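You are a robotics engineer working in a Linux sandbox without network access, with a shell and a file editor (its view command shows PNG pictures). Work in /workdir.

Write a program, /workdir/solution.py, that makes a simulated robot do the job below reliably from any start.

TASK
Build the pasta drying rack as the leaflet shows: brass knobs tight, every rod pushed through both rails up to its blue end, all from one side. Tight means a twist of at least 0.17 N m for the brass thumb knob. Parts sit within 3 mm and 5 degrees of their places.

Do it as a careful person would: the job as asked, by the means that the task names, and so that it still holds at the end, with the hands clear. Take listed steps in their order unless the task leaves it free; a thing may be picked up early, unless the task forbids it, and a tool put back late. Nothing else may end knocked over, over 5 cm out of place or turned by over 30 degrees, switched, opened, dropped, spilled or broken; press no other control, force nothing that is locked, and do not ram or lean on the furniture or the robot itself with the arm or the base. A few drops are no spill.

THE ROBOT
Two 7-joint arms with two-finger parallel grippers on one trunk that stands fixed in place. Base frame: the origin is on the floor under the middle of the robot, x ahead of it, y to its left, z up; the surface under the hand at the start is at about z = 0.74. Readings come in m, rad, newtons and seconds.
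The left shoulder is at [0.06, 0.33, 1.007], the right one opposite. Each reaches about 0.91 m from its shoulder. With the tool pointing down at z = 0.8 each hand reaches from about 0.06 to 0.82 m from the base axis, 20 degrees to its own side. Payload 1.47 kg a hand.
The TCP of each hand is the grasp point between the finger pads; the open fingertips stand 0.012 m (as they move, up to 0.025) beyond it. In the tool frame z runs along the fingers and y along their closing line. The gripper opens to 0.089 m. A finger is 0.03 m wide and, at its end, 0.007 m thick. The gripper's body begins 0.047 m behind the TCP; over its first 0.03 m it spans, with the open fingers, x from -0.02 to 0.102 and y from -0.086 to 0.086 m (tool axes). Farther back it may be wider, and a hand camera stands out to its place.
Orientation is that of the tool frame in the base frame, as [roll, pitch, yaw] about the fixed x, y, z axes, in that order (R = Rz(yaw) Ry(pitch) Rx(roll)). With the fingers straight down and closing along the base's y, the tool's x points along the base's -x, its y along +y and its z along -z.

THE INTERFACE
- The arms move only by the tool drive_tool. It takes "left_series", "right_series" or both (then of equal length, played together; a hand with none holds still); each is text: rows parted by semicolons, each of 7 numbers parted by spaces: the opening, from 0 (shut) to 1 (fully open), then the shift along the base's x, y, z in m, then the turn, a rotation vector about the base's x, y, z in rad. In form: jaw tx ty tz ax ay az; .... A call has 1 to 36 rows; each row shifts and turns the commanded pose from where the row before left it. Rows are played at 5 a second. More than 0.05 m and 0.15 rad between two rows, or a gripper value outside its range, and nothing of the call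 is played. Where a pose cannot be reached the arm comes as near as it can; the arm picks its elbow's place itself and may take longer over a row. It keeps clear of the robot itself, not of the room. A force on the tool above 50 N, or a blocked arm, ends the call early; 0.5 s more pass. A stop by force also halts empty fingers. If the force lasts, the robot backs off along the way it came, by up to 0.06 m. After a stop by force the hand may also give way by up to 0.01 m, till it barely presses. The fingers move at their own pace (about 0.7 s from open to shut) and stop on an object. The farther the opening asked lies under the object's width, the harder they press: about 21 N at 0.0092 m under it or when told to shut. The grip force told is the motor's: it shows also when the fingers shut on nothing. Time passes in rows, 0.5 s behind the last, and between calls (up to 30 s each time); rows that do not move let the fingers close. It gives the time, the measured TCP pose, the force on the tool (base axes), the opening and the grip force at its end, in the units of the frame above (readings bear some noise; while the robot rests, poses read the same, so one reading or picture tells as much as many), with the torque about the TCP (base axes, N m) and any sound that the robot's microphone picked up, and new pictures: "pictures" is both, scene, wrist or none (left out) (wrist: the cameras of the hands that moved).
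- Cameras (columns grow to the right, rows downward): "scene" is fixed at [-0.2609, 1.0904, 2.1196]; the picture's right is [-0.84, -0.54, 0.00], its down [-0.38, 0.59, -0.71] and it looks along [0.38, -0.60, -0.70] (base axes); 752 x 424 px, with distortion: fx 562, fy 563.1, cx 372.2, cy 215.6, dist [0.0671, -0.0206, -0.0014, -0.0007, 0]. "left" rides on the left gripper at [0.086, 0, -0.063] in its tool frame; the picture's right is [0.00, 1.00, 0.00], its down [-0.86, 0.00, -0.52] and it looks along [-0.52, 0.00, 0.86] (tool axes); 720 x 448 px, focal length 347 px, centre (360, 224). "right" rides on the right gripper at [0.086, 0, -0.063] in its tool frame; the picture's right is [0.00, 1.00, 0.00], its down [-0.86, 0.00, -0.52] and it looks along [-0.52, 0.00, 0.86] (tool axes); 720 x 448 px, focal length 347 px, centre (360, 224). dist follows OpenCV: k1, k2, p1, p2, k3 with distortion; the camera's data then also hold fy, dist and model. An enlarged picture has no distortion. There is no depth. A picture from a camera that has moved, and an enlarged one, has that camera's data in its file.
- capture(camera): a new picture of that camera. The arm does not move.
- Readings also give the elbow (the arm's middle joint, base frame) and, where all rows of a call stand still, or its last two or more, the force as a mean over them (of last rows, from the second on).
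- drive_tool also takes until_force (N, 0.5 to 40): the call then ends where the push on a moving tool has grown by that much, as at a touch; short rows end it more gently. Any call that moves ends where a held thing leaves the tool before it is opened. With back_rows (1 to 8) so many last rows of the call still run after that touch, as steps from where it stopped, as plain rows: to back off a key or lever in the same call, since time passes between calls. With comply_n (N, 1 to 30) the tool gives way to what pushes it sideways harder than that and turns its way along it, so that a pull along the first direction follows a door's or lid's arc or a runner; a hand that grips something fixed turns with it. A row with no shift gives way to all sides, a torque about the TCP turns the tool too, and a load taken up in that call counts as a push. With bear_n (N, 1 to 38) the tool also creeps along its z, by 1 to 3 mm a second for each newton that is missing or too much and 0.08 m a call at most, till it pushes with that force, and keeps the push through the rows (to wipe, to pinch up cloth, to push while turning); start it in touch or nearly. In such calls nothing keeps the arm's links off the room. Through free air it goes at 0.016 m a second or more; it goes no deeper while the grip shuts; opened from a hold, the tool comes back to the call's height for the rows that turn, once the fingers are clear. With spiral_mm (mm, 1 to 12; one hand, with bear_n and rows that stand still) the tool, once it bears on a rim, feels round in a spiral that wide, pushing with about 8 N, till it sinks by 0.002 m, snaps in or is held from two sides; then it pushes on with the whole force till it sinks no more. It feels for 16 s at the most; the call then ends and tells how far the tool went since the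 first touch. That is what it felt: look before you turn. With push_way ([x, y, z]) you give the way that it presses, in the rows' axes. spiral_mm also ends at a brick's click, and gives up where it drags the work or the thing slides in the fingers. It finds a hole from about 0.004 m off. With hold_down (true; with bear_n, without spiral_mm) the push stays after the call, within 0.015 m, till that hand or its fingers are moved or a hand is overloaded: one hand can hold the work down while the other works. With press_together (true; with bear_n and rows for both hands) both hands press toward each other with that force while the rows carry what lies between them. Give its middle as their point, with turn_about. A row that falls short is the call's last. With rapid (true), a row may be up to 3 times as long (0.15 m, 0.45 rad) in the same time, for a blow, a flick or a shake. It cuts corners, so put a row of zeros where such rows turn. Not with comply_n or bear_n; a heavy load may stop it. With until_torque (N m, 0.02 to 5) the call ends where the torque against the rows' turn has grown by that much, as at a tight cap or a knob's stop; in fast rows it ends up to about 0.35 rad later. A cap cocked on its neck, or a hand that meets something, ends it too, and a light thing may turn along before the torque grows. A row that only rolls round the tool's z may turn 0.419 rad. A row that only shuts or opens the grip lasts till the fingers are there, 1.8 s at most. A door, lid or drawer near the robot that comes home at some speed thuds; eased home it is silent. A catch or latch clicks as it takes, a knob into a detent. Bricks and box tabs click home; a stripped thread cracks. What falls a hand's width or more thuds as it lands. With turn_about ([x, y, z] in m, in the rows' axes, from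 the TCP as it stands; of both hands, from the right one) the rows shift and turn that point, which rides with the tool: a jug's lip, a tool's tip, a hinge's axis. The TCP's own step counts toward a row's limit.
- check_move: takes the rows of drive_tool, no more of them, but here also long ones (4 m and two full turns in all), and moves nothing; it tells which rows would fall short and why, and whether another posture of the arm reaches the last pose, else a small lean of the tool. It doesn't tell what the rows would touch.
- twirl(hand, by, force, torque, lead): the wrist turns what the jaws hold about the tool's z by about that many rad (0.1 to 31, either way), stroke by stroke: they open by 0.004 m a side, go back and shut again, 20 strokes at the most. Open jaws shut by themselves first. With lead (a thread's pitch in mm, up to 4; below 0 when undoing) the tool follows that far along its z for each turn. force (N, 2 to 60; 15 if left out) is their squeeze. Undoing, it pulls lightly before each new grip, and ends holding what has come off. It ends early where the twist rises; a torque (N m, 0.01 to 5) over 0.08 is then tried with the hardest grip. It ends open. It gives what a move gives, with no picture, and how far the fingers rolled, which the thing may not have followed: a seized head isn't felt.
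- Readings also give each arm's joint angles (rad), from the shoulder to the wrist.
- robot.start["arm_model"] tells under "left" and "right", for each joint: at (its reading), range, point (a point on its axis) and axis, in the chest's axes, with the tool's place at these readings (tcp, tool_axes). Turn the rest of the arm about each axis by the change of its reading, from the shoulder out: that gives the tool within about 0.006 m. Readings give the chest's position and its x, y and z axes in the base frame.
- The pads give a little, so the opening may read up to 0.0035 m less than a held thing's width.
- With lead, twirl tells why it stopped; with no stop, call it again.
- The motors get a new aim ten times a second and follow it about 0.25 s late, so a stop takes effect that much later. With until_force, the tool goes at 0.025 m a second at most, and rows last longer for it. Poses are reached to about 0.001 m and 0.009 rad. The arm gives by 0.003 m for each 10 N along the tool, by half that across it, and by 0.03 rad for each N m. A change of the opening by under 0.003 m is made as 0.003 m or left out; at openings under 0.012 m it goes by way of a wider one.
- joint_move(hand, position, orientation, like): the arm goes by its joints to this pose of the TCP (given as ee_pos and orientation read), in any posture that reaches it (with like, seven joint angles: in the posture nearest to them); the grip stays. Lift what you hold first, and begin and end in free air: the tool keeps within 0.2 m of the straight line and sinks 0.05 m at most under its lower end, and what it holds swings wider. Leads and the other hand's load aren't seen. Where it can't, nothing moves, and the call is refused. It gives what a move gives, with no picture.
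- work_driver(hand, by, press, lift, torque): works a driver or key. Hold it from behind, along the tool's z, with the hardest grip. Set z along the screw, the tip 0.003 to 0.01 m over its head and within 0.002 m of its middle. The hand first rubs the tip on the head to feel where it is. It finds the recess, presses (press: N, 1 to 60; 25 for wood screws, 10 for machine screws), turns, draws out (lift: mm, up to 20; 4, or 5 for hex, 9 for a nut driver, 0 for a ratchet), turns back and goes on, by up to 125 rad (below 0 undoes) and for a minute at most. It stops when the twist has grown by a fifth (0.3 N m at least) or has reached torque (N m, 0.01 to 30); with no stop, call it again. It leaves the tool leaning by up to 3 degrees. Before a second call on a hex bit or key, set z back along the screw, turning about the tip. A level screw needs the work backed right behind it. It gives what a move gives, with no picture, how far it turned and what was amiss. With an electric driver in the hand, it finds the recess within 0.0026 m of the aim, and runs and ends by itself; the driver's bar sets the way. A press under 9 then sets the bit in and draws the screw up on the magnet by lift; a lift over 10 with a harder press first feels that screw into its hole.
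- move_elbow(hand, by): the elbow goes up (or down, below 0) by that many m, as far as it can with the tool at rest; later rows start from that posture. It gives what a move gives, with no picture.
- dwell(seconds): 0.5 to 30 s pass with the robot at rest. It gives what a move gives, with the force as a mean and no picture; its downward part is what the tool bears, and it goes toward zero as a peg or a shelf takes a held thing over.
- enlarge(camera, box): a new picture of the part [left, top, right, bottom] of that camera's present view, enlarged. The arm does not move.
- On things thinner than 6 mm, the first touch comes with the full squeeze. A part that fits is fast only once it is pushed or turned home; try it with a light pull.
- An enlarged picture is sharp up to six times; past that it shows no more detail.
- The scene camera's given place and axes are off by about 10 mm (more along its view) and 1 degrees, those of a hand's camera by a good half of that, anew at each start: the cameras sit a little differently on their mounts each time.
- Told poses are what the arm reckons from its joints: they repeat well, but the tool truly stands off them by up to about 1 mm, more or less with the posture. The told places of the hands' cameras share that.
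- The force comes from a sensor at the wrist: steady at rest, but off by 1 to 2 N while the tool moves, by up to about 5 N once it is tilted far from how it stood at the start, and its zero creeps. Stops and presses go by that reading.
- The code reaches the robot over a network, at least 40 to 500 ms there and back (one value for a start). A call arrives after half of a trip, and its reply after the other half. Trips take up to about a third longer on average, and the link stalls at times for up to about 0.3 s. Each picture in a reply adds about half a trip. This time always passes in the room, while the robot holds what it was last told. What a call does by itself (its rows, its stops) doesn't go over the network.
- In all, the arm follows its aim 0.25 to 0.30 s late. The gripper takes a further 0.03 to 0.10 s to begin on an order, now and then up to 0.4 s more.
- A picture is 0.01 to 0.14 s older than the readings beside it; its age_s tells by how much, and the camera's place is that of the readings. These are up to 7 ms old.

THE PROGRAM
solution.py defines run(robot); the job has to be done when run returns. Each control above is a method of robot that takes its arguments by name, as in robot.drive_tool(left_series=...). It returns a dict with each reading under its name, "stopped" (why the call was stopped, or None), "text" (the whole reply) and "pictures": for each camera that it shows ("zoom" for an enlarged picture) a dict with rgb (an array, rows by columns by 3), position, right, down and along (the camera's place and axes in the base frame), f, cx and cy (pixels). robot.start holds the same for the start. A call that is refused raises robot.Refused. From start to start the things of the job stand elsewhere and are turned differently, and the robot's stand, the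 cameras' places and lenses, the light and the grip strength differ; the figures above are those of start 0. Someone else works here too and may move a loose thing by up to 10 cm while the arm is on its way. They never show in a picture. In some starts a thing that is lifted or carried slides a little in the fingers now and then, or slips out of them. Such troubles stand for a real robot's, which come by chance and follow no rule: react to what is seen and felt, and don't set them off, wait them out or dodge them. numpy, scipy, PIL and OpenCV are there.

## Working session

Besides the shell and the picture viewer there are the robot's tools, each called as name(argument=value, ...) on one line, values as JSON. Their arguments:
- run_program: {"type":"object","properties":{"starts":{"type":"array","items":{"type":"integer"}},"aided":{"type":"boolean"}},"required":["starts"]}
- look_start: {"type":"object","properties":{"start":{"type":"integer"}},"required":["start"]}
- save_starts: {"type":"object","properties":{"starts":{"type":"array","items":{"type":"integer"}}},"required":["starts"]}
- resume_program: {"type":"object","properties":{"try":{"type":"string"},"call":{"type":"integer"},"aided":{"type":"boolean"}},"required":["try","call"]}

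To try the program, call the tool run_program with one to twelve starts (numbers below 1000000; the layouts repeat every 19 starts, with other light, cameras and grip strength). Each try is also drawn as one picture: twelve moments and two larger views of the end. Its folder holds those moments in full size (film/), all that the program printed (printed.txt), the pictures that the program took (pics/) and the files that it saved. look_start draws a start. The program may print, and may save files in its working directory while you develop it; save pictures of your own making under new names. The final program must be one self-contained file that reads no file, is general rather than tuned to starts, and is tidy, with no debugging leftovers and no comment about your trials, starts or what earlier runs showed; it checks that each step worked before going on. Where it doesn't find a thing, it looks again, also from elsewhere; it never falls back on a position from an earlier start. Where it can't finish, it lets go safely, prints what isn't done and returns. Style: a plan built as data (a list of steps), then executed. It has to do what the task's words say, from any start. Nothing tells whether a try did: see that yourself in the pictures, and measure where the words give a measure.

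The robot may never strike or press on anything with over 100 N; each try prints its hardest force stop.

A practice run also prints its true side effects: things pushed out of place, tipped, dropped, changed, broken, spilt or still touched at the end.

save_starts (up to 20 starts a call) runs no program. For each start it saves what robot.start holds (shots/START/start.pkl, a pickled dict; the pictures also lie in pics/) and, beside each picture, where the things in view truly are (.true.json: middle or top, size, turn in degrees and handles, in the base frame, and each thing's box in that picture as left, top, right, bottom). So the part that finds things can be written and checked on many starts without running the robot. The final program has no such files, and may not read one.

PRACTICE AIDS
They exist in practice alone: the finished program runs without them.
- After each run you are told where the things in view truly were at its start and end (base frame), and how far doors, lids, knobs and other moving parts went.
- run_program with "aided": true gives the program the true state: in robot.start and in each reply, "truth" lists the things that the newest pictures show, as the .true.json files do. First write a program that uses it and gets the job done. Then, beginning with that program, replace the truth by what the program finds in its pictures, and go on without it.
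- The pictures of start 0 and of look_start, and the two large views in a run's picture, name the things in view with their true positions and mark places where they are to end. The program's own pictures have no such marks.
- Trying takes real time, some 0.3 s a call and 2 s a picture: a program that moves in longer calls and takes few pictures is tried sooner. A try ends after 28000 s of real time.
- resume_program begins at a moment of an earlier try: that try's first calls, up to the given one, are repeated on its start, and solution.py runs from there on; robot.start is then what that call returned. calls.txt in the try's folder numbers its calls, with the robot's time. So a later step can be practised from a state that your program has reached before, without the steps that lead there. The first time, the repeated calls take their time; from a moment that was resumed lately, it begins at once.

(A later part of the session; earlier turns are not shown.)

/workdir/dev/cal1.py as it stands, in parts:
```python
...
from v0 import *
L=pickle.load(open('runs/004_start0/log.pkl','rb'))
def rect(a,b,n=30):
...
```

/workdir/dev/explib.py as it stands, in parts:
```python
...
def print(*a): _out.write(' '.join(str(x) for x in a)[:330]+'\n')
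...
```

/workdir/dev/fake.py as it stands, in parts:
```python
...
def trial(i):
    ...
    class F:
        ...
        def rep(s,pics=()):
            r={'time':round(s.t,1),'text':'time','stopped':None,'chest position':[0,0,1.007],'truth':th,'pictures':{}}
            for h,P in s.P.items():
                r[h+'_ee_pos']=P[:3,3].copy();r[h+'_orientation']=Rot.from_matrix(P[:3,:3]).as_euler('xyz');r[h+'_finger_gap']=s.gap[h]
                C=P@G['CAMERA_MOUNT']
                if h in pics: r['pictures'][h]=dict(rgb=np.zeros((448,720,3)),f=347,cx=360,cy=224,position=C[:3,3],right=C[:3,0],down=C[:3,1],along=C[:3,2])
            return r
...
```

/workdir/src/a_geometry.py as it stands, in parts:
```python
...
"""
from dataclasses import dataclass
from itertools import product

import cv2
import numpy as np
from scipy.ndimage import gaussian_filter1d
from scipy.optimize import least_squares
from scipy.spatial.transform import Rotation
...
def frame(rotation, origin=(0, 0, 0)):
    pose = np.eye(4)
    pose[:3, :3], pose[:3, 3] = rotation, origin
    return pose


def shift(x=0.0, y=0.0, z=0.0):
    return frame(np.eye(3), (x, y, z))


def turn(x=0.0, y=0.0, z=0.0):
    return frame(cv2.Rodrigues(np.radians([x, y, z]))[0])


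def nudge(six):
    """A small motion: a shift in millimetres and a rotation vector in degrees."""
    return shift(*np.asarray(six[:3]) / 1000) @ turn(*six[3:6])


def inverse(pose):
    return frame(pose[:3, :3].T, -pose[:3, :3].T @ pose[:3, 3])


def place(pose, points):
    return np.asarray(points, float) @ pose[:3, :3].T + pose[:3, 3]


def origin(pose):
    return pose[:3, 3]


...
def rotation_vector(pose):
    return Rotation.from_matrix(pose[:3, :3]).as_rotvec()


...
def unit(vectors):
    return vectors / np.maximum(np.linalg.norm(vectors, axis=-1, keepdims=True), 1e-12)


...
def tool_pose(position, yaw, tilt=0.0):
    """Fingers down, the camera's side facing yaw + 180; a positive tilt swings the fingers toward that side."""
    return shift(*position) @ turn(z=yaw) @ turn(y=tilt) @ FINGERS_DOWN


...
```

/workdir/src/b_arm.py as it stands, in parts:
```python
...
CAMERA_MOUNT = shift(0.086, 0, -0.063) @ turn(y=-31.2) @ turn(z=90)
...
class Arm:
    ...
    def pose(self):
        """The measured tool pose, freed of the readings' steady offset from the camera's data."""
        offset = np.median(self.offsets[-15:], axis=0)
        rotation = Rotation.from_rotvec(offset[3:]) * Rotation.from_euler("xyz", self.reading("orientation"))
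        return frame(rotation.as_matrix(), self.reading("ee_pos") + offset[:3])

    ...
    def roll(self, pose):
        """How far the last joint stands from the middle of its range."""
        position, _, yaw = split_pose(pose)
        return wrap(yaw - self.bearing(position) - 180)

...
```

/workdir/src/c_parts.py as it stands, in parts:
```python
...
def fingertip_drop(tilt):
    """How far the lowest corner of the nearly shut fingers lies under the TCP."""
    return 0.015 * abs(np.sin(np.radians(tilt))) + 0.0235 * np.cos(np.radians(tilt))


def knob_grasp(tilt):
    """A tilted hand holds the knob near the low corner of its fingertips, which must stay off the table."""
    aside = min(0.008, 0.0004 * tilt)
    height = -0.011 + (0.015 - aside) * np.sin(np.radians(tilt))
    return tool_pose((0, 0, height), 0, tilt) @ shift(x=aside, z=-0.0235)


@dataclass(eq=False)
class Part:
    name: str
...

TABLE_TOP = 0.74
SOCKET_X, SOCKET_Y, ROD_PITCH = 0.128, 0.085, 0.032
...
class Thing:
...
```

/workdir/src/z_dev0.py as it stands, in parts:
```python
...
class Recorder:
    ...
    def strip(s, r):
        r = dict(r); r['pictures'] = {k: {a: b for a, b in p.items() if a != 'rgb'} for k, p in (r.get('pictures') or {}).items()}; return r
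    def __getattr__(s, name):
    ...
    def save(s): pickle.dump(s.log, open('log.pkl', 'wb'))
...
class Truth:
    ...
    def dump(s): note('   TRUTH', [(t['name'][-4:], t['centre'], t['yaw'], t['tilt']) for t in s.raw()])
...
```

View /tmp/m.png

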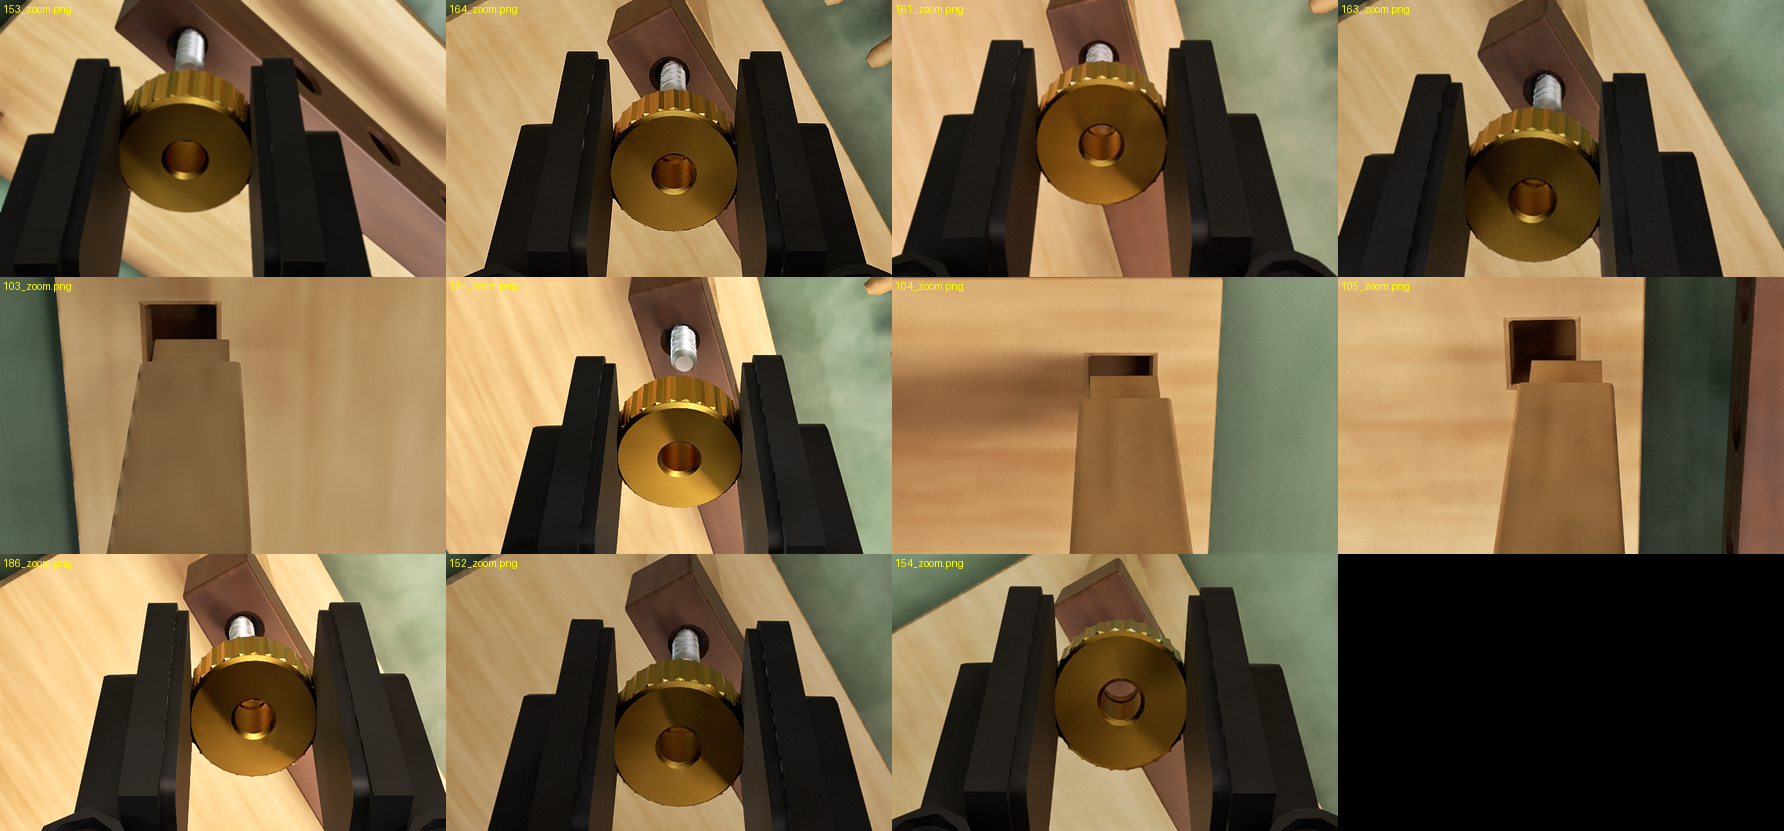

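```bash
cd /workdir && cp -r src src_skel && cat > src/b_shapes.py <<'E'


# ---------------------------------------------------------------- shapes

class Solid:
    """A box, or a cylinder that fills that box; axis is the one along which it runs."""

    def __init__(self, middle, size, axis=2, sides=4):
        self.middle, self.half = np.array(middle, float), np.array(size) / 2
        self.axis, self.sides = axis, sides

    def edges(self):
        """Points along the edges: position, direction, the normals of the two faces, and whether it is sharp."""
        along, first, second = np.roll(np.eye(3), -self.axis, axis=0)
        angles = (np.arange(self.sides + 1) + 0.5) * 2 * np.pi / self.sides
        corners = np.outer(np.cos(angles), first) + np.outer(np.sin(angles), second)
        corners *= self.half * (np.sqrt(2) if self.sides == 4 else 1)
        normals, end = unit(corners[:-1] + corners[1:]), along * self.half
        lines = [(corners[i] - end, corners[i] + end, normals[i - 1], normals[i], self.sides == 4)
                 for i in range(self.sides)]
        lines += [(corners[i] + s * end, corners[i + 1] + s * end, s * along, normals[i], True)
                  for i in range(self.sides) for s in (-1, 1)]
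        rows = []
        for a, b, one, other, sharp in lines:
            count = 1 + int(np.sqrt(np.linalg.norm(b - a) / 0.0007) * (np.linalg.norm(b - a) > 0.0035))
            rows += [(*self.middle + a + (b - a) * (i + 1) / (count + 1), *unit(b - a), *one, *other, sharp)
                     for i in range(count)]
        return np.array(rows)

    def blocks(self, eye, points, margin):
        """Which sight lines from the eye to the points pass through it, grown by the margin."""
        half = self.half + margin
        if self.sides > 4:
            half = half * np.where(np.arange(3) == self.axis, 1, 0.7 if margin < 0 else 1)
        way = points - eye + 1e-9
        low, high = (self.middle - half - eye) / way, (self.middle + half - eye) / way
        enters, leaves = np.minimum(low, high).max(axis=-1), np.maximum(low, high).min(axis=-1)
        return (enters < np.minimum(leaves, 1)) & (leaves > 0)

    def gap(self, points):
        return np.linalg.norm(np.maximum(np.abs(points - self.middle) - self.half, 0), axis=-1)


def cylinder(start, end, diameter, axis=2):
    along = np.eye(3)[axis]
    return Solid(along * (start + end) / 2, along * abs(end - start) + (1 - along) * diameter, axis, sides=24)


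def hole(middle, normal, diameter):
    """The rim of a hole, in the form of Solid.edges."""
    normal = np.array(normal, float)
    first, second = np.roll(normal, 1), np.roll(normal, 2)
    angles = np.linspace(0, 2 * np.pi, 10, endpoint=False)
    outward = np.outer(np.cos(angles), first) + np.outer(np.sin(angles), second)
    return np.array([(*middle + way * diameter / 2, *np.cross(normal, way), *normal, *normal, True) for way in outward])
E
python3 - <<'E'
import re
s=open('/workdir/src/c_parts.py').read()
a=s.index('@dataclass(eq=False)\nclass Part:'); b=s.index('TABLE_TOP = 0.74')
new='''@dataclass(eq=False, repr=False)
class Part:
    name: str
    solids: list
    holes: list = ()
    width: float = 0.0          # where it is gripped
    grasps: list = ()           # (tool pose in the part's frame, cost)
    turns: list = ()            # turns under which it looks the same
    way: tuple = (0, 0, -1)     # in which it goes home
    entry: float = 0.0          # from the first touch to its seat
    viewing: float = 0.25       # distance for a close look

    @cached_property
    def edges(self):
        return np.vstack([solid.edges() for solid in self.solids] + list(self.holes))


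BASE = Part("base", [Solid((0, 0, -0.014), (0.30, 0.22, 0.028))], turns=[np.eye(4)])
STAND = Part("leg stand", [Solid((0, 0, -0.012), (0.25, 0.03, 0.024))])
LEG = Part("leg", [Solid((0, 0, -0.0625), (0.018, 0.018, 0.125)), Solid((0, 0, -0.134), (0.014, 0.014, 0.018)),
                   cylinder(0, 0.037, 0.006)], [], 0.018,
           [(tool_pose((0, 0, -0.005), 0, tilt), tilt / 15) for tilt in range(0, 50, 10)],
           [turn(z=a) for a in range(0, 360, 90)], entry=0.018, viewing=0.24)
RAIL = Part("rail", [Solid((0, 0, 0), (0.286, 0.018, 0.026))],
            [hole((x, 0, s * 0.013), (0, 0, s), 0.0084) for x in (-0.128, 0.128) for s in (-1, 1)]
            + [hole((i * 0.032, s * 0.009, 0), (0, s, 0), 0.012) for i in range(-3, 4) for s in (-1, 1)], 0.018,
            [(tool_pose((x, 0, fingertip_drop(tilt) - 0.009), 0, tilt), tilt / 15 + abs(x) / 0.02)
             for x in (0, -0.015, 0.015, -0.03, 0.03) for tilt in (0, 10, 20, 30)],
            [turn(z=a) for a in (0, 180)], entry=0.037, viewing=0.32)
KNOB = Part("knob", [cylinder(-0.01, 0, 0.0236), cylinder(-0.014, -0.01, 0.012)],
            [hole((0, 0, 0), (0, 0, 1), 0.008)], 0.024,
            [(knob_grasp(tilt), tilt / 10) for tilt in range(0, 50, 10)],
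            [turn(z=a) for a in range(0, 360, 15)], entry=0.0055, viewing=0.19)
ROD = Part("rod", [cylinder(0, 0.212, 0.01, axis=0), cylinder(-0.017, 0, 0.016, axis=0)], [], 0.016,
           [(turn(x=roll) @ tool_pose((-0.0245, 0, 0.0156), 0, -25), cost) for roll, cost in ((-15, 0), (15, 6))],
           [np.eye(4)], way=(1, 0, 0), entry=0.212, viewing=0.21)

'''
s=s[:a]+new+s[b:]
open('/workdir/src/c_parts.py','w').write(s)
s=open('/workdir/src/a_geometry.py').read()
s=s.replace('from dataclasses import dataclass\n','from dataclasses import dataclass\nfrom functools import cached_property\n').replace('from scipy.ndimage import gaussian_filter1d\n','')
open('/workdir/src/a_geometry.py','w').write(s)
E
cat > src/d_eyes.py <<'E'


# ---------------------------------------------------------------- seeing

def fingers(opening):
    """The two fingers at that opening, in the tool frame."""
    tip = np.interp(opening, (0.03, 0.06, 0.089), (0.0235, 0.0205, 0.012))
    return Part("fingers", [Solid((0, s * (opening + thick) / 2, tip - start - 0.04), (0.03, thick, 0.08))
                            for s in (-1, 1) for start, thick in ((0, 0.007), (0.02, 0.014), (0.045, 0.03))])


class View:
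    """A picture of a hand's camera, with the tool pose at which it was taken."""

    def __init__(self, picture, arm):
        self.arm, self.focus = arm, picture["f"]
        self.image = cv2.GaussianBlur(picture["rgb"].astype(np.float32), (0, 0), 0.7)
        self.size = np.array(self.image.shape[1::-1])
        self.centre = np.array([picture["cx"], picture["cy"]]) - 0.5
        axes = Rotation.from_matrix(np.array([picture[k] for k in ("right", "down", "along")]).T).as_matrix()
        self.tool = frame(axes, picture["position"]) @ inverse(CAMERA_MOUNT)
        self.fingers = Thing(fingers(arm.reading("finger_gap")), self.tool)

    @property
    def camera(self):
        return self.tool @ self.arm.mount

    def project(self, points):
        local = place(inverse(self.camera), points)
        return local[..., :2] / np.maximum(local[..., 2:], 1e-3) * self.focus + self.centre

    def rays(self, pixels):
        """The sight lines through these pixels, in the camera's frame."""
        return np.concatenate([(pixels - self.centre) / self.focus, np.ones_like(pixels[..., :1])], axis=-1)

    def hides(self, thing, points, margin):
        local = inverse(thing.pose)
        eye, points = place(local, origin(self.camera)), place(local, points)
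        return np.any([solid.blocks(eye, points, margin) for solid in thing.part.solids], axis=0)

    def shows(self, points, others):
        pixels = self.project(points)
        shown = ((pixels > 3) & (pixels < self.size - 4)).all(axis=-1)
        for thing in [self.fingers, *others]:
            shown[shown] = ~self.hides(thing, points[shown], 0.0015)
        return shown

    def outline(self, thing, others):
        """The rows of the thing's edges that should stand out in this picture."""
        edges = thing.part.edges
        sight = unit(place(inverse(thing.pose), origin(self.camera)) - edges[:, :3])
        facing = np.sort([(sight * edges[:, i:i + 3]).sum(axis=1) for i in (6, 9)], axis=0)
        edges = edges[(facing[1] > 0) & (facing[0] <= 0) | (facing[0] > 0.2) & (edges[:, 12] > 0)]
        points = place(thing.pose, edges[:, :3])
        return edges[self.shows(points, others) & ~self.hides(thing, points, -0.0003) & (points[:, 2] > TABLE_TOP + 0.003)]

    def trace(self, thing, others, reach, image=None):
        """Seeks each edge within reach of where it should be.

        Gives the edge points in the base frame, the planes through the camera in which they were seen, and their contrast.
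        """
        edges = self.outline(thing, others)
        points = place(thing.pose, edges[:, :3])
        if not len(points):
            return points, points, np.zeros(0)
        pixels = self.project(points)
        along = unit(self.project(place(thing.pose, edges[:, :3] + 1e-4 * edges[:, 3:6])) - pixels)
        across = along[:, ::-1] * (1, -1)
        span = np.maximum(reach * self.focus / np.linalg.norm(points - origin(self.camera), axis=1), 2)
        steps = np.linspace(-1, 1, 25)
        line = pixels[:, None] + (span[:, None] * steps)[..., None] * across[:, None]
        apart = np.maximum(span / 12, 1)[:, None, None]
        change = sum(s * sample(self.image if image is None else image, line + apart * (s * across + t * along)[:, None])
                     for s in (-1, 1) for t in (-1, 0, 1))
        contrast = np.linalg.norm(change, axis=-1) / 3
        peaks = (contrast[:, 1:-1] >= contrast[:, :-2]) & (contrast[:, 1:-1] > contrast[:, 2:])
        merit = peaks * np.sqrt(contrast[:, 1:-1]) * np.exp(-0.7 * steps[1:-1] ** 2)
        before, top, after = np.take_along_axis(contrast, merit.argmax(axis=1)[:, None] + (0, 1, 2), axis=1).T
        offset = steps[merit.argmax(axis=1) + 1] + np.clip((after - before) / (2 * top - before - after + 1e-6), -1, 1) / 24
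        found = pixels + (span * offset)[:, None] * across
        return points, unit(np.cross(self.rays(found), self.rays(found + along))), top * peaks.any(axis=1)


def sample(image, pixels):
    return cv2.remap(image, pixels.astype(np.float32), None, cv2.INTER_LINEAR, borderMode=cv2.BORDER_REPLICATE)


FAINTEST_EDGE = 6
ON_TABLE = (20, 20, 0.5, 0.1, 0.1, 20)


def fit(things, views, others, spread, reaches, pivot=None, mount_spread=None):
    """Moves the things as one until their edges lie on those in the pictures.

    The motion is a nudge in the pivot's frame with the given spread. With mount_spread the camera's mount is
    corrected too. Gives the motion and the share of the edge points that were found.
    """
    pivot = shift(*origin(things[0].pose)) if pivot is None else pivot
    spread, arm = np.r_[spread, mount_spread or ()], views[0].arm
    guess, mount = np.zeros(len(spread)), arm.mount

    def motion(guess):
        if mount_spread:
            arm.mount = mount @ nudge(guess[6:])
        return pivot @ nudge(guess) @ inverse(pivot)

    def misses(guess):
        moved = motion(guess)
        return np.concatenate([(place(inverse(view.camera) @ moved, points) * planes).sum(axis=1)
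                               for view, points, planes, _ in traces])

    for reach in reaches:
        now = motion(guess)
        moved = [Thing(thing.part, now @ thing.pose) for thing in things]
        traces = [(view, place(inverse(now), points), planes, contrast) for view, thing in product(views, moved)
                  for points, planes, contrast in [view.trace(thing, [*others, *(t for t in moved if t is not thing)], reach)]]
        clear = np.concatenate([trace[3] for trace in traces]) > FAINTEST_EDGE
        if clear.sum() < 8:
            return motion(guess), 0.0
        for _ in range(5):
            miss = misses(guess)
            slopes = np.array([misses(guess + 0.01 * step) - miss for step in np.eye(len(guess))]).T / 0.01
            weights = clear / (1 + (miss / (0.2 * reach + 1e-4)) ** 2) ** 2 / (0.2 * reach + 4e-4) ** 2
            guess = guess - np.linalg.solve(slopes.T @ (slopes * weights[:, None]) + np.diag(spread ** -2.0),
                                            slopes.T @ (miss * weights) + guess / spread ** 2)
    return motion(guess), np.mean(clear & (np.abs(misses(guess)) < 0.0007))
E
cat > dev/data.py <<'E'
import sys,os,pickle,json,glob,types,numpy as np,cv2
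from PIL import Image
ROOT='/workdir'
def load_src(files='a_geometry b_arm b_shapes c_parts d_eyes'):
    m=types.ModuleType('sol');sys.modules['sol']=m
    for f in files.split(): exec(compile(open(f'{ROOT}/src/{f}.py').read(),f'{ROOT}/src/{f}.py','exec'),m.__dict__)
    return m
sol=load_src(os.environ.get('SRC','a_geometry b_arm b_shapes c_parts d_eyes'));globals().update({k:v for k,v in sol.__dict__.items() if not k.startswith('__')})
np.set_printoptions(precision=4,suppress=True,linewidth=200)
S13=[1,3,4,6,8,9,11,12,13,14,15,18]
class FArm:
    def __init__(s,side): s.side=side;s.mount=CAMERA_MOUNT;s.gap=.0889;s.table=None
    def reading(s,n): return s.gap
def truth_thing(t):
    n=t['name'];P=shift(*t['centre'])
    if 'base' in n: return Thing(BASE,P@shift(z=.014)@turn(z=(t['yaw']+180)%180-90))
    if 'leg' in n and t['tilt']<5: return Thing(LEG,P@shift(z=.053)@turn(z=t['yaw']))
    if 'rail' in n and t['tilt']<5: return Thing(RAIL,P@turn(z=t['yaw']+90))
    if 'knob' in n and t['tilt']<5: return Thing(KNOB,P@shift(z=.007))
    if 'rod' in n: return Thing(ROD,P@turn(z=(t['yaw']+90)%180)@shift(x=-.0975))
class Shot:
    def view(s):
        s.arm.gap=s.gap;s.rgb=np.array(Image.open(s.file).convert('RGB'));return View({**s.pic,'rgb':s.rgb},s.arm)
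    def things(s,part=None): return [x for x in map(truth_thing,s.truth) if x and part in(None,x.part)]
def shots(run):
    d=f'{ROOT}/runs/{run}';log=pickle.load(open(d+'/log.pkl','rb'));arms={h:FArm(h) for h in('left','right')}
    files=sorted(f for f in glob.glob(d+'/pics/*.png') if 'scene' not in f);out=[]
    for i,l in enumerate(log):
        r=l['reply']
        for cam in sorted(c for c in r.get('pictures') or {} if c!='scene'):
            s=Shot();s.file=files[len(out)];assert cam in s.file,(cam,s.file);s.pic=r['pictures'][cam];s.i=i
            if cam=='zoom':
                p=[o for o in out if not o.zoom][-1];s.side,s.gap,s.tag,s.truth,s.load,s.reply=p.side,p.gap,p.tag,p.truth,p.load,p.reply
            else: s.side,s.gap,s.tag,s.truth,s.load,s.reply=cam,r[cam+'_finger_gap'],l.get('tag') or l['name'],r.get('truth') or [],l.get('load'),r
            s.zoom=cam=='zoom';s.arm=arms[s.side];out.append(s)
    if os.path.exists(d+'/mounts.pkl'):
        for h,m in pickle.load(open(d+'/mounts.pkl','rb')).items(): arms[h].mount=m
    return out,arms
def draw(view,things,others=(),scale=2,box=None,reach=None,rgb=None):
    im=cv2.resize(np.clip(view.image if rgb is None else rgb,0,255).astype('u1'),None,fx=scale,fy=scale,interpolation=cv2.INTER_CUBIC)
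    for t in things:
        e=view.outline(t,[o for o in [*things,*others] if o is not t])
        for u in view.project(place(t.pose,e[:,:3])):
            cv2.circle(im,tuple(int(v) for v in((u+.5)*scale-.5)*16),20,(255,0,255),-1,cv2.LINE_AA,4)
    if box is not None:
        px=view.project(box);c=((px.min(0)+px.max(0))/2*scale).astype(int);h=max(int(np.ptp(px,axis=0).max()*scale*.6),30)
        im=cv2.getRectSubPix(im,(2*h,2*h),(float(np.clip(c[0],0,im.shape[1]-1)),float(np.clip(c[1],0,im.shape[0]-1))))
    return im
def sheet(ims,cols=3,w=600,h=None,labels=None,out='/tmp/m.png'):
    h=h or int(w*ims[0].shape[0]/ims[0].shape[1]);W=np.zeros((h*((len(ims)+cols-1)//cols),w*cols,3),'u1')
    for k,im in enumerate(ims):
        s=min(w/im.shape[1],h/im.shape[0]);im=cv2.resize(im,(int(im.shape[1]*s),int(im.shape[0]*s)),interpolation=cv2.INTER_AREA if s<1 else cv2.INTER_CUBIC)
        if im.ndim==2: im=np.dstack([im]*3)
        if labels: cv2.putText(im,str(labels[k]),(3,14),0,.5,(255,255,0),1,cv2.LINE_AA)
        W[h*(k//cols):h*(k//cols)+im.shape[0],w*(k%cols):w*(k%cols)+im.shape[1]]=im
    Image.fromarray(W).save(out)
def six(P): return np.r_[origin(P)*1000,np.degrees(rotation_vector(P))]
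E
cat > dev/t_cal.py <<'E'
from data import *
import time
for n in S13:
    S,arms=shots(f'013_start{n}')
    for h,arm in arms.items():
        arm.mount=CAMERA_MOUNT;ss=[s for s in S if s.tag=='cal' and s.side==h];V=[s.view() for s in ss];b=ss[0].things(BASE)[0];t=time.time()
        m,sup=fit([b],V,[],ON_TABLE,(.02,.014,.008,.004,.002,.0015),mount_spread=(10,10,10,1,1,1))
        print(n,h,six(inverse(CAMERA_MOUNT)@arm.mount).round(2),six(inverse(b.pose)@m@b.pose).round(2),round(sup,2),round(time.time()-t,2))
    pickle.dump({h:a.mount for h,a in arms.items()},open(f'{ROOT}/runs/013_start{n}/mounts.pkl','wb'))
E
cd dev && python3 t_cal.py
```

```text
1 left [ 5.02  1.65  5.66 -0.17  0.63 -0.3 ] [ 2.3  -0.79 -0.   -0.01 -0.06  1.05] 0.99 0.08
1 right [ -2.99  -7.35 -13.35   0.11   0.31  -0.3 ] [-0.57  0.09  0.19  0.01 -0.03  0.68] 1.0 0.07
3 left [ 2.08  2.62  1.04 -0.31 -0.41  0.08] [ 2.43 -1.08  0.14 -0.01 -0.05  0.27] 0.99 0.07
3 right [ 1.02 -1.29  2.29 -0.01  0.4   0.33] [ 0.68  0.77  0.1  -0.01 -0.03  0.1 ] 1.0 0.11
4 left [-4.91 -1.04 -3.19 -0.03 -0.07 -0.35] [-2.12 -0.77 -0.44 -0.04  0.01  0.09] 1.0 0.07
4 right [  2.02  -0.32 -16.86   0.12   0.17  -0.4 ] [-0.36 -0.23  0.42  0.01  0.02 -0.09] 1.0 0.08
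6 left [-1.16 -3.73  1.82  0.07 -0.39 -0.52] [-1.2  -0.39 -0.33 -0.02 -0.03  0.14] 0.99 0.07
6 right [ 1.16  3.5  -0.08 -0.2   0.33  0.3 ] [ 1.24  0.51  1.12 -0.01 -0.04  0.16] 0.99 0.07
8 left [-2.9  -1.4   1.38 -0.49 -0.24 -0.29] [-0.61 -0.99 -0.58  0.04 -0.01 -0.22] 0.99 0.07
8 right [ -1.19   2.06 -12.18   0.51   0.24  -0.76] [ 1.6   0.35 -0.86  0.03  0.02  0.02] 0.89 0.07
9 left [ 0.68  0.36 -2.85  0.34 -0.62  0.03] [-1.29  1.2  -0.26 -0.01  0.01  0.16] 0.99 0.07
9 right [ 0.63  5.25  5.85  1.2  -0.46  0.05] [-0.6  -0.6   0.   -0.03  0.03  0.08] 1.0 0.08
11 left [-1.1  -1.63 -1.81 -0.11  0.22  0.1 ] [-1.12  0.83  0.11 -0.   -0.02 -0.35] 1.0 0.08
11 right [ 3.84 -0.53 -5.56 -0.23  0.02  0.57] [ 0.8  -0.79  0.28 -0.02 -0.02 -0.22] 0.99 0.07
12 left [ 0.42  1.73 -0.2   0.27  0.79  0.07] [ 1.57  0.13 -0.95 -0.05  0.01 -0.51] 1.0 0.08
12 right [-0.31  0.24  4.72 -0.86 -0.1   0.21] [-0.87  0.06  0.7  -0.02  0.05 -0.43] 0.99 0.07
13 left [ 5.56 -2.27  8.34 -0.01 -0.    0.43] [-1.49 -1.64 -0.69 -0.06 -0.01 -0.12] 1.0 0.07
13 right [ 2.46  2.3  12.33  0.28 -0.04 -0.06] [ 0.54  0.28 -0.33 -0.03 -0.   -0.04] 1.0 0.07
14 left [ 5.72  1.17  3.27 -0.52 -0.34  0.37] [ 1.37 -1.13 -0.17 -0.    0.05 -0.28] 0.48 0.09
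14 right [ 2.49 -0.04 -8.28 -0.74  0.15  0.74] [ 0.4  -0.59  0.06  0.02  0.   -0.25] 1.0 0.07
15 left [-0.8  -1.4  -2.81  0.11 -0.25  0.01] [-0.05 -2.05 -1.06 -0.07 -0.    0.8 ] 1.0 0.07
15 right [ 0.23  2.99 -0.24 -0.37 -0.49 -0.27] [ 0.7  -0.19  0.18 -0.03 -0.03  0.37] 1.0 0.07
18 left [-2.53  1.97 -4.68  0.17  0.3   0.6 ] [ 0.14  0.62 -0.26 -0.05 -0.04 -0.56] 0.98 0.08
18 right [-0.5  -3.34 -5.17 -0.52 -0.07  1.02] [-0.95 -0.58  0.04 -0.03 -0.02 -1.32] 0.99 0.07
```

```bash
cd /workdir/dev && cat > t2.py <<'E'
from data import *
ims=[]
for n,h in((14,'left'),(8,'right')):
    S,arms=shots(f'013_start{n}');arm=arms[h]
    arm.mount=CAMERA_MOUNT;ss=[s for s in S if s.tag=='cal' and s.side==h];V=[s.view() for s in ss];b=ss[0].things(BASE)[0]
    print([s.things(BASE)[0].pose[:2,3] for s in ss])
    m,sup=fit([b],V,[],ON_TABLE,(.02,.014,.008,.004,.002,.0015),mount_spread=(10,10,10,1,1,1))
    b.pose=m@b.pose
    for v in V:
        m,sup=fit([b],[v],[],ON_TABLE,(.004,.002,.0015));print(n,six(inverse(b.pose)@m@b.pose).round(2),sup)
    ims+=[draw(v,[b,v.fingers],scale=1) for v in V]
sheet(ims[:9],3,620)
E
python3 t2.py
```

```text
[array([0.631, 0.036]), array([0.631, 0.036]), array([0.631, 0.036]), array([0.631, 0.036]), array([0.631, 0.036])]
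14 [-0.26  0.13  0.02  0.   -0.01  0.19] 0.5714285714285714
14 [-0.2  -0.12  0.13 -0.02  0.01 -0.01] 0.6376811594202898
14 [ 0.08  0.07  0.    0.01  0.01 -0.07] 0.6724137931034483
14 [-2.03  1.36 -0.1  -0.01  0.    0.54] 0.44642857142857145
14 [ 0.2   0.23 -0.04  0.   -0.   -0.12] 0.4358974358974359
[array([ 0.627, -0.106]), array([ 0.627, -0.106]), array([ 0.627, -0.106]), array([ 0.627, -0.106]), array([ 0.627, -0.106])]
8 [-0.73 -0.1   0.43  0.   -0.04  0.01] 1.0
8 [ 0.12  0.06  0.02  0.    0.03 -0.04] 1.0
8 [ 0.03  0.06 -0.    0.01  0.01 -0.01] 0.9508196721311475
8 [-1.24  0.19  0.23  0.   -0.02  0.08] 1.0
8 [ 0.01 -0.15 -0.16 -0.04 -0.    0.01] 1.0
```

View /tmp/m.png

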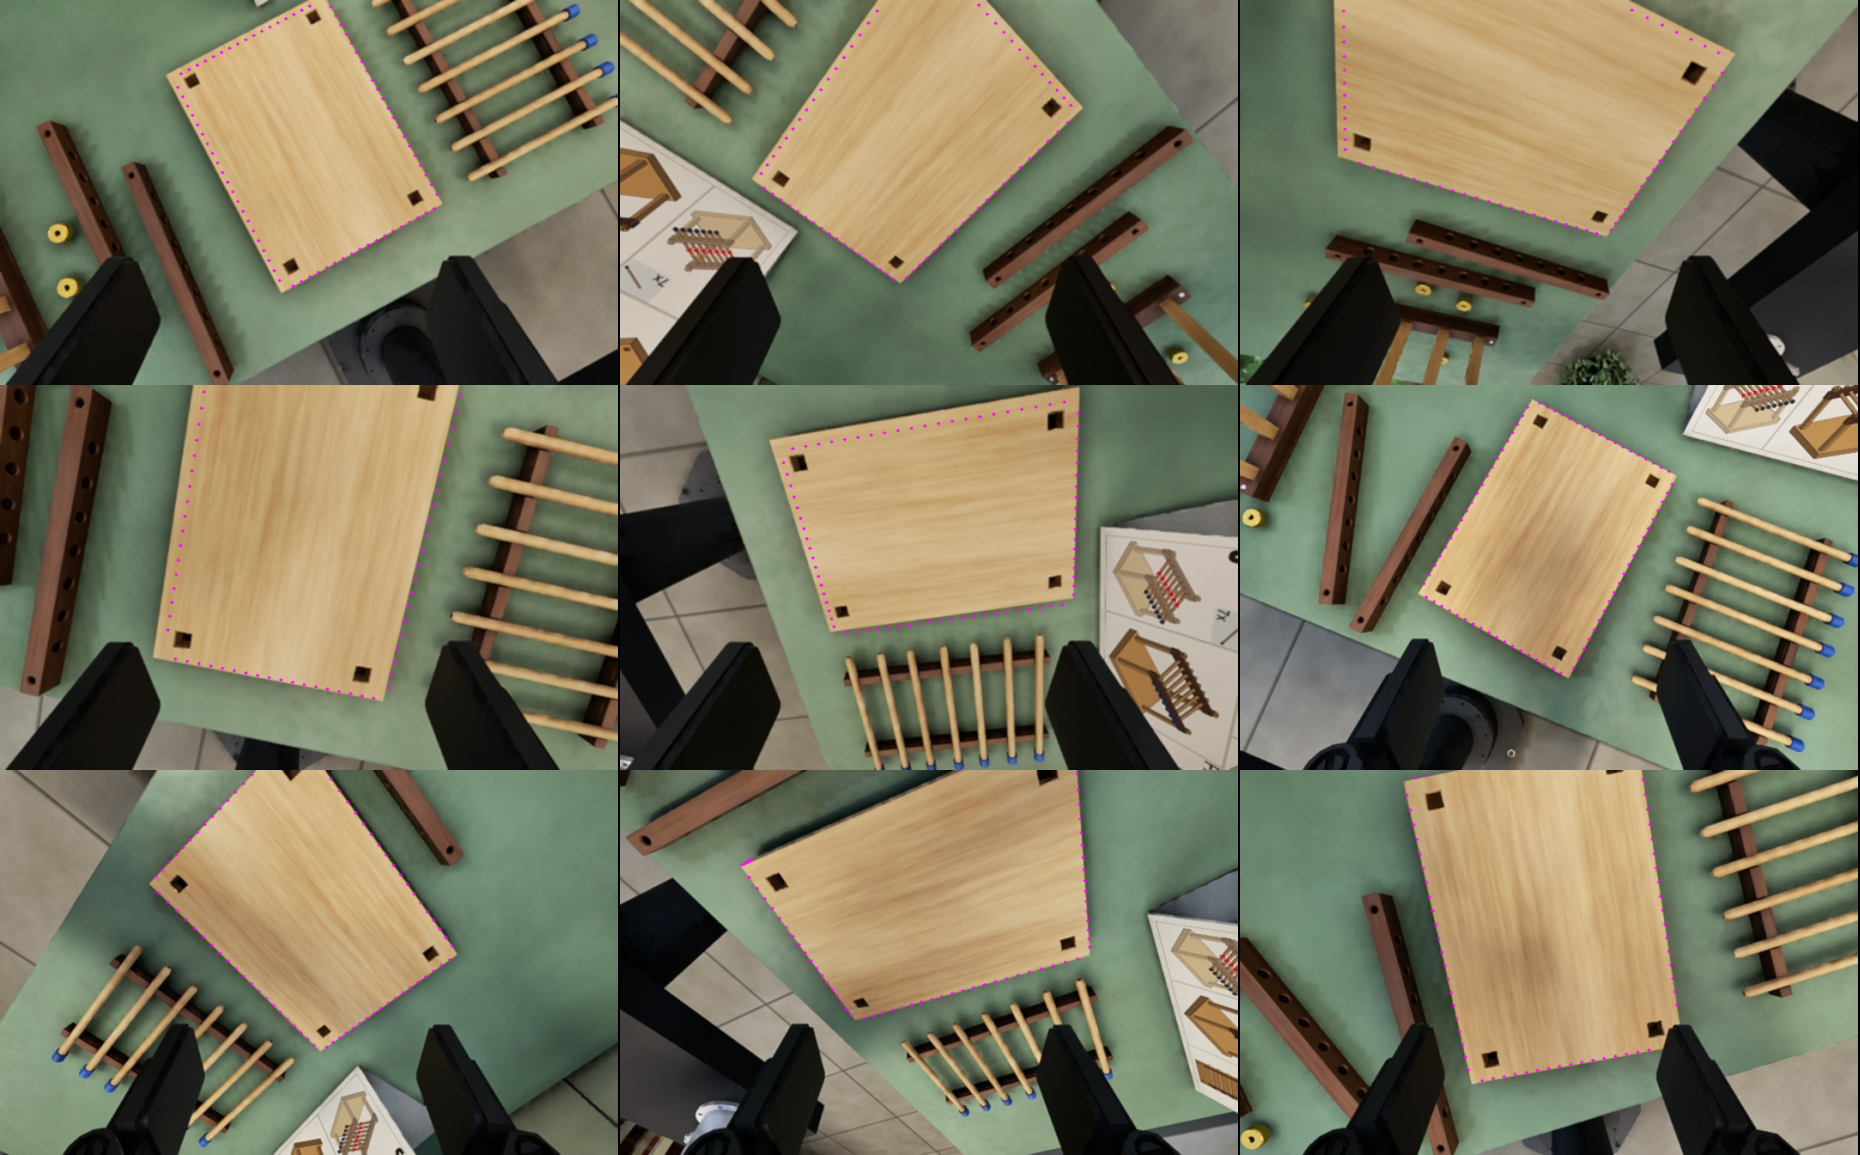

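```bash
cd /workdir && python3 - <<'E'
s=open('src/d_eyes.py').read()
s=s.replace("weights = clear / (1 + (miss / (0.2 * reach + 1e-4)) ** 2) ** 2 / (0.2 * reach + 4e-4) ** 2","weights = clear / (1 + (miss / (0.2 * reach)) ** 2) / (0.2 * reach + 4e-4) ** 2")
open('src/d_eyes.py','w').write(s)
E
cd dev && sed -i 's/(.02,.014,.008,.004,.002,.0015)/(.035,.025,.014,.008,.004,.002,.0015)/' t_cal.py && python3 t_cal.py | awk '{print $1,$2,$(NF-1)}' | tr '\n' ';'
cat > t_col.py <<'E'
from data import *
rows=[]
def pts(t):
    if t.part is BASE: return {'base':[(x,y,0) for x in np.linspace(-.1,.1,5) for y in np.linspace(-.06,.06,4)]}
    if t.part is LEG: return {'leg':[(0,0,z) for z in np.linspace(-.11,-.01,8)]}
    if t.part is RAIL: return {'rail':[(x,0,.013) for x in np.linspace(-.11,.11,10)]}
    if t.part is KNOB: return {'knob':[(.008*np.cos(a),.008*np.sin(a),0) for a in np.arange(8)*np.pi/4]}
    if t.part is ROD: return {'rod':[(x,0,0) for x in (.05,.1,.15)],'cap':[(-.0085,0,0)]}
for n in S13:
    S,arms=shots(f'013_start{n}');tab={}
    for s in S:
        if s.zoom or not s.tag.startswith(('cal','survey','inspect','start')): continue
        v=s.view();im=v.image;L=np.log(im+4)
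        g=(L[...,1]-L[...,0]>.08)&(L[...,1]-L[...,2]>.04)&(im[...,1]>40)
        ref=np.median(im[g],axis=0);tab.setdefault(s.side,[]).append(ref)
        th=s.things()
        for t in th:
            for k,p in pts(t).items():
                p=place(t.pose,p);ok=v.shows(p,[o for o in th if o is not t and o.pose[2,3]>t.pose[2,3]+.02])
                if ok.any(): rows+=[(k,n,*c,*ref) for c in sample(im,v.project(p[ok])[None])[0]]
        rows+=[('table',n,*c,*ref) for c in im[g][::3000]]
        rows+=[('all',n,*c,*ref) for c in im.reshape(-1,3)[::4001]]
    for h,t in tab.items():
        t=np.array(t);print(n,h,np.median(t,0).round(),'G range',t[:,1].min().round(),t[:,1].max().round(),'sd a,b',np.log(t[:,0]/t[:,1]).std().round(3),np.log(t[:,2]/t[:,1]).std().round(3))
pickle.dump(rows,open('/tmp/col.pkl','wb'))
E
python3 t_col.py; cat > t_col2.py <<'E'
import pickle,numpy as np,cv2
from PIL import Image
rows=pickle.load(open('/tmp/col.pkl','rb'));K=np.array([r[0] for r in rows]);X=np.array([r[2:] for r in rows],float)
L=np.log(X[:,:3]+6)-np.log(X[:,3:]+6);a=L[:,0]-L[:,1];b=L[:,2]-L[:,1];l=L[:,0]
col={'all':(90,90,90),'table':(0,255,0),'base':(255,255,255),'rod':(255,150,255),'leg':(0,255,255),'rail':(255,0,0),'knob':(255,255,0),'cap':(60,60,255)}
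W=np.zeros((700,1600,3),'u1')
for k,c in col.items():
    m=K==k
    for x,y,z in zip(a[m],b[m],l[m]):
        cv2.circle(W,(int(200+x*500),int(350-y*250)),1,c,-1);cv2.circle(W,(int(1000+x*500),int(250-z*200)),1,c,-1)
    print(k,m.sum(),'a',np.percentile(a[m],[2,10,50,90,98]).round(2),'b',np.percentile(b[m],[2,10,50,90,98]).round(2),'lR',np.percentile(l[m],[2,10,50,90,98]).round(2))
Image.fromarray(W).save('/tmp/m.png')
E
python3 t_col2.py
```

```text
1 left 0.99;1 right 1.0;3 left 0.99;3 right 1.0;4 left 1.0;4 right 1.0;6 left 0.99;6 right 0.99;8 left 0.99;8 right 0.92;9 left 0.99;9 right 1.0;11 left 1.0;11 right 0.99;12 left 1.0;12 right 0.99;13 left 1.0;13 right 1.0;14 left 1.0;14 right 1.0;15 left 1.0;15 right 1.0;18 left 0.98;18 right 0.99;1 left [107. 134. 111.] G range 123.0 148.0 sd a,b 0.012 0.011
1 right [103. 120.  94.] G range 100.0 126.0 sd a,b 0.013 0.009
3 left [126. 149. 124.] G range 125.0 169.0 sd a,b 0.009 0.015
3 right [ 99. 122. 100.] G range 116.0 133.0 sd a,b 0.011 0.004
4 left [135. 154. 122.] G range 132.0 174.0 sd a,b 0.009 0.028
4 right [115. 127.  95.] G range 117.0 137.0 sd a,b 0.005 0.008
6 left [106. 126. 103.] G range 113.0 144.0 sd a,b 0.012 0.017
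6 right [110. 130. 106.] G range 125.0 138.0 sd a,b 0.013 0.005
8 left [100. 127. 107.] G range 109.0 140.0 sd a,b 0.014 0.023
8 right [108. 133. 109.] G range 121.0 151.0 sd a,b 0.012 0.006
9 left [146. 167. 136.] G range 135.0 178.0 sd a,b 0.008 0.018
9 right [163. 186. 145.] G range 171.0 206.0 sd a,b 0.01 0.012
11 left [142. 163. 130.] G range 140.0 187.0 sd a,b 0.007 0.017
11 right [129. 151. 116.] G range 142.0 160.0 sd a,b 0.013 0.008
12 left [139. 156. 131.] G range 127.0 165.0 sd a,b 0.009 0.021
12 right [117. 137. 115.] G range 134.0 148.0 sd a,b 0.011 0.006
13 left [105. 127. 105.] G range 110.0 141.0 sd a,b 0.01 0.014
13 right [115. 131. 102.] G range 116.0 152.0 sd a,b 0.009 0.007
14 left [111. 133. 111.] G range 118.0 147.0 sd a,b 0.01 0.018
14 right [ 95. 109.  87.] G range 107.0 119.0 sd a,b 0.019 0.006
15 left [133. 158. 128.] G range 138.0 180.0 sd a,b 0.01 0.018
15 right [111. 126.  97.] G range 115.0 138.0 sd a,b 0.012 0.003
18 left [120. 138. 109.] G range 112.0 156.0 sd a,b 0.01 0.014
18 right [105. 122.  93.] G range 110.0 128.0 sd a,b 0.01 0.008
all 35073 a [-0.05 -0.02  0.11  0.35  0.55] b [-0.3  -0.12  0.01  0.14  0.24] lR [-2.11 -1.23  0.02  0.51  0.69]
table 20666 a [-0.06 -0.03  0.    0.05  0.08] b [-0.07 -0.04  0.    0.04  0.06] lR [-0.69 -0.26 -0.    0.14  0.25]
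base 4916 a [0.21 0.26 0.32 0.38 0.43] b [-0.22 -0.18 -0.11 -0.04 -0.01] lR [0.33 0.42 0.59 0.71 0.77]
rod 1632 a [0.17 0.26 0.34 0.41 0.46] b [-0.25 -0.2  -0.13 -0.07 -0.02] lR [-0.06  0.32  0.55  0.69  0.75]
leg 4032 a [0.19 0.32 0.43 0.53 0.58] b [-0.4  -0.36 -0.27 -0.14  0.11] lR [-0.23 -0.    0.23  0.4   0.52]
rail 4427 a [0.42 0.46 0.53 0.59 0.63] b [-0.16 -0.12 -0.06  0.    0.04] lR [-0.06  0.03  0.15  0.3   0.4 ]
knob 2828 a [0.14 0.22 0.31 0.41 0.46] b [-0.78 -0.71 -0.54 -0.26 -0.02] lR [0.01 0.34 0.53 0.7  0.8 ]
cap 294 a [-0.43 -0.3  -0.06  0.29  0.33] b [-0.01  0.08  0.65  0.83  0.87] lR [-1.14 -0.91 -0.51  0.35  0.56]
```

View /tmp/m.png

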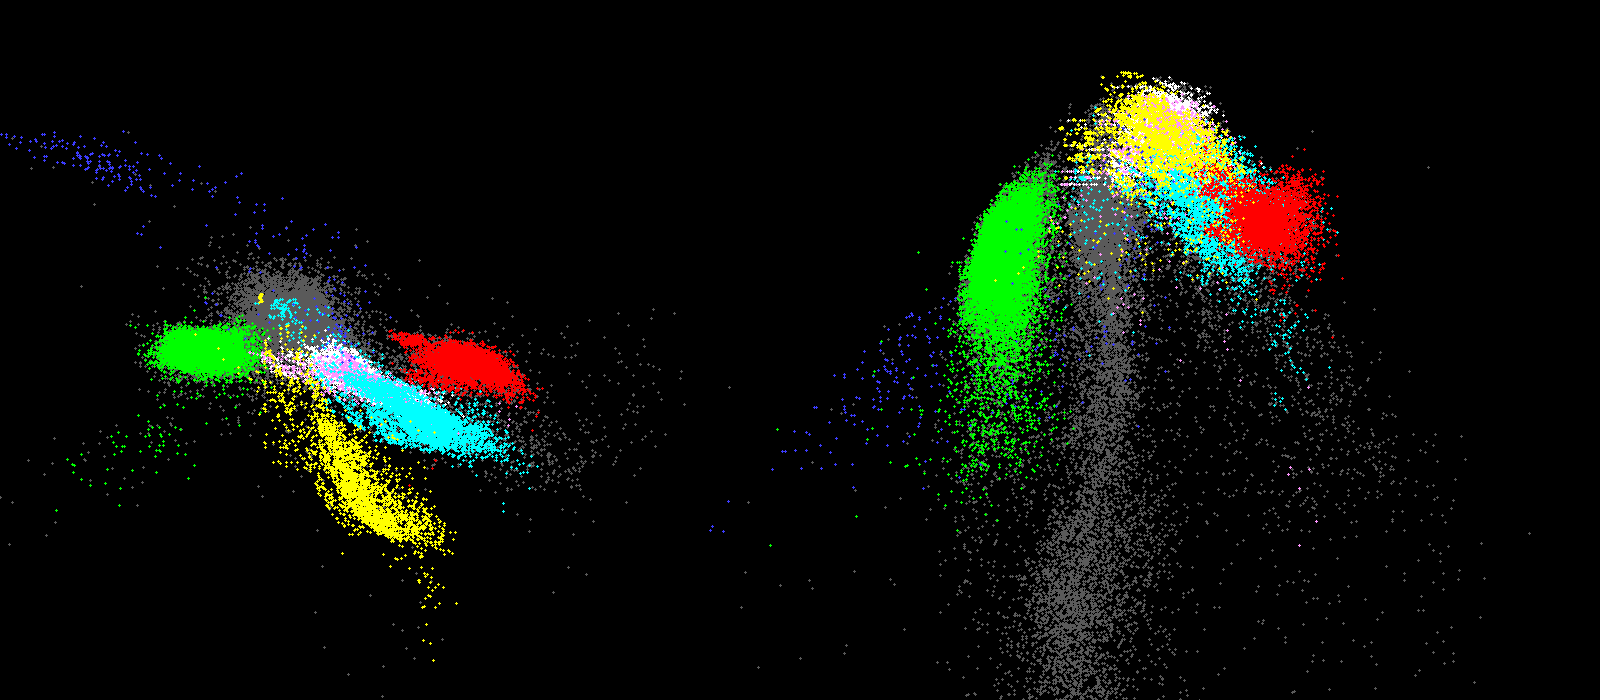

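```bash
cd /workdir && python3 - <<'E'
s=open('src/d_eyes.py').read()
s=s.replace('''    def project(self, points):''','''    @cached_property
    def tint(self):
        """Hue and saturation of each pixel, balanced by the table's green."""
        red, green, blue = np.log(self.image + 6).transpose(2, 0, 1)
        chroma = np.dstack([red - green, blue - green])
        if self.arm.table_chroma is None:
            self.arm.table_chroma = np.median(chroma[(chroma < (-0.06, -0.04)).all(axis=-1) & (green > 4)], axis=0)
        x, y = (chroma - self.arm.table_chroma - 0.17).transpose(2, 0, 1)
        return np.degrees(np.arctan2(y, x)), np.hypot(x, y) * (red + blue > 6)

    def mask(self, colour):
        (hue, saturation), (lowest, highest, palest) = self.tint, colour
        return ((hue > lowest) & (hue < highest) & (saturation > palest)).astype(np.float32)

    def project(self, points):''')
open('src/d_eyes.py','w').write(s)
s=open('src/c_parts.py').read()
s=s.replace('''@dataclass(eq=False, repr=False)
class Part:''','''# Colours as lowest hue, highest hue and least saturation.
GREEN, PALE_WOOD, RED_WOOD, BRASS, BLUE = (-170, -108, 0.1), (-100, -46, 0.16), (-46, -5, 0.2), (-105, -68, 0.36), (70, 170, 0.3)


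@dataclass(eq=False, repr=False)
class Part:''')
open('src/c_parts.py','w').write(s)
s=open('dev/data.py').read().replace('s.table=None','s.table_chroma=None');open('dev/data.py','w').write(s)
E
cd dev; cat > t3.py <<'E'
from data import *
ims=[]
for n,ks in((9,(1,4,13)),(4,(0,13,14)),(14,(1,13,3)),(1,(13,14,15))):
    S,arms=shots(f'013_start{n}')
    for s in S[:2]: s.view().tint
    for k in ks:
        v=S[k].view();o=np.zeros(v.image.shape,'u1')+(v.image.mean(2,keepdims=True)/3).astype('u1')
        for c,col in((GREEN,(0,110,0)),(PALE_WOOD,(220,220,220)),(RED_WOOD,(255,0,0)),(BRASS,(255,255,0)),(BLUE,(0,0,255))): o[v.mask(c)>0]=col
        o[v.hides(v.fingers,place(v.camera,v.rays(np.dstack(np.meshgrid(np.arange(720.),np.arange(448.))))),0.0015)]+=np.uint8([0,60,60])
        ims.append(o)
sheet(ims,3,600)
E
python3 t3.py
```

```text
(no output)
```

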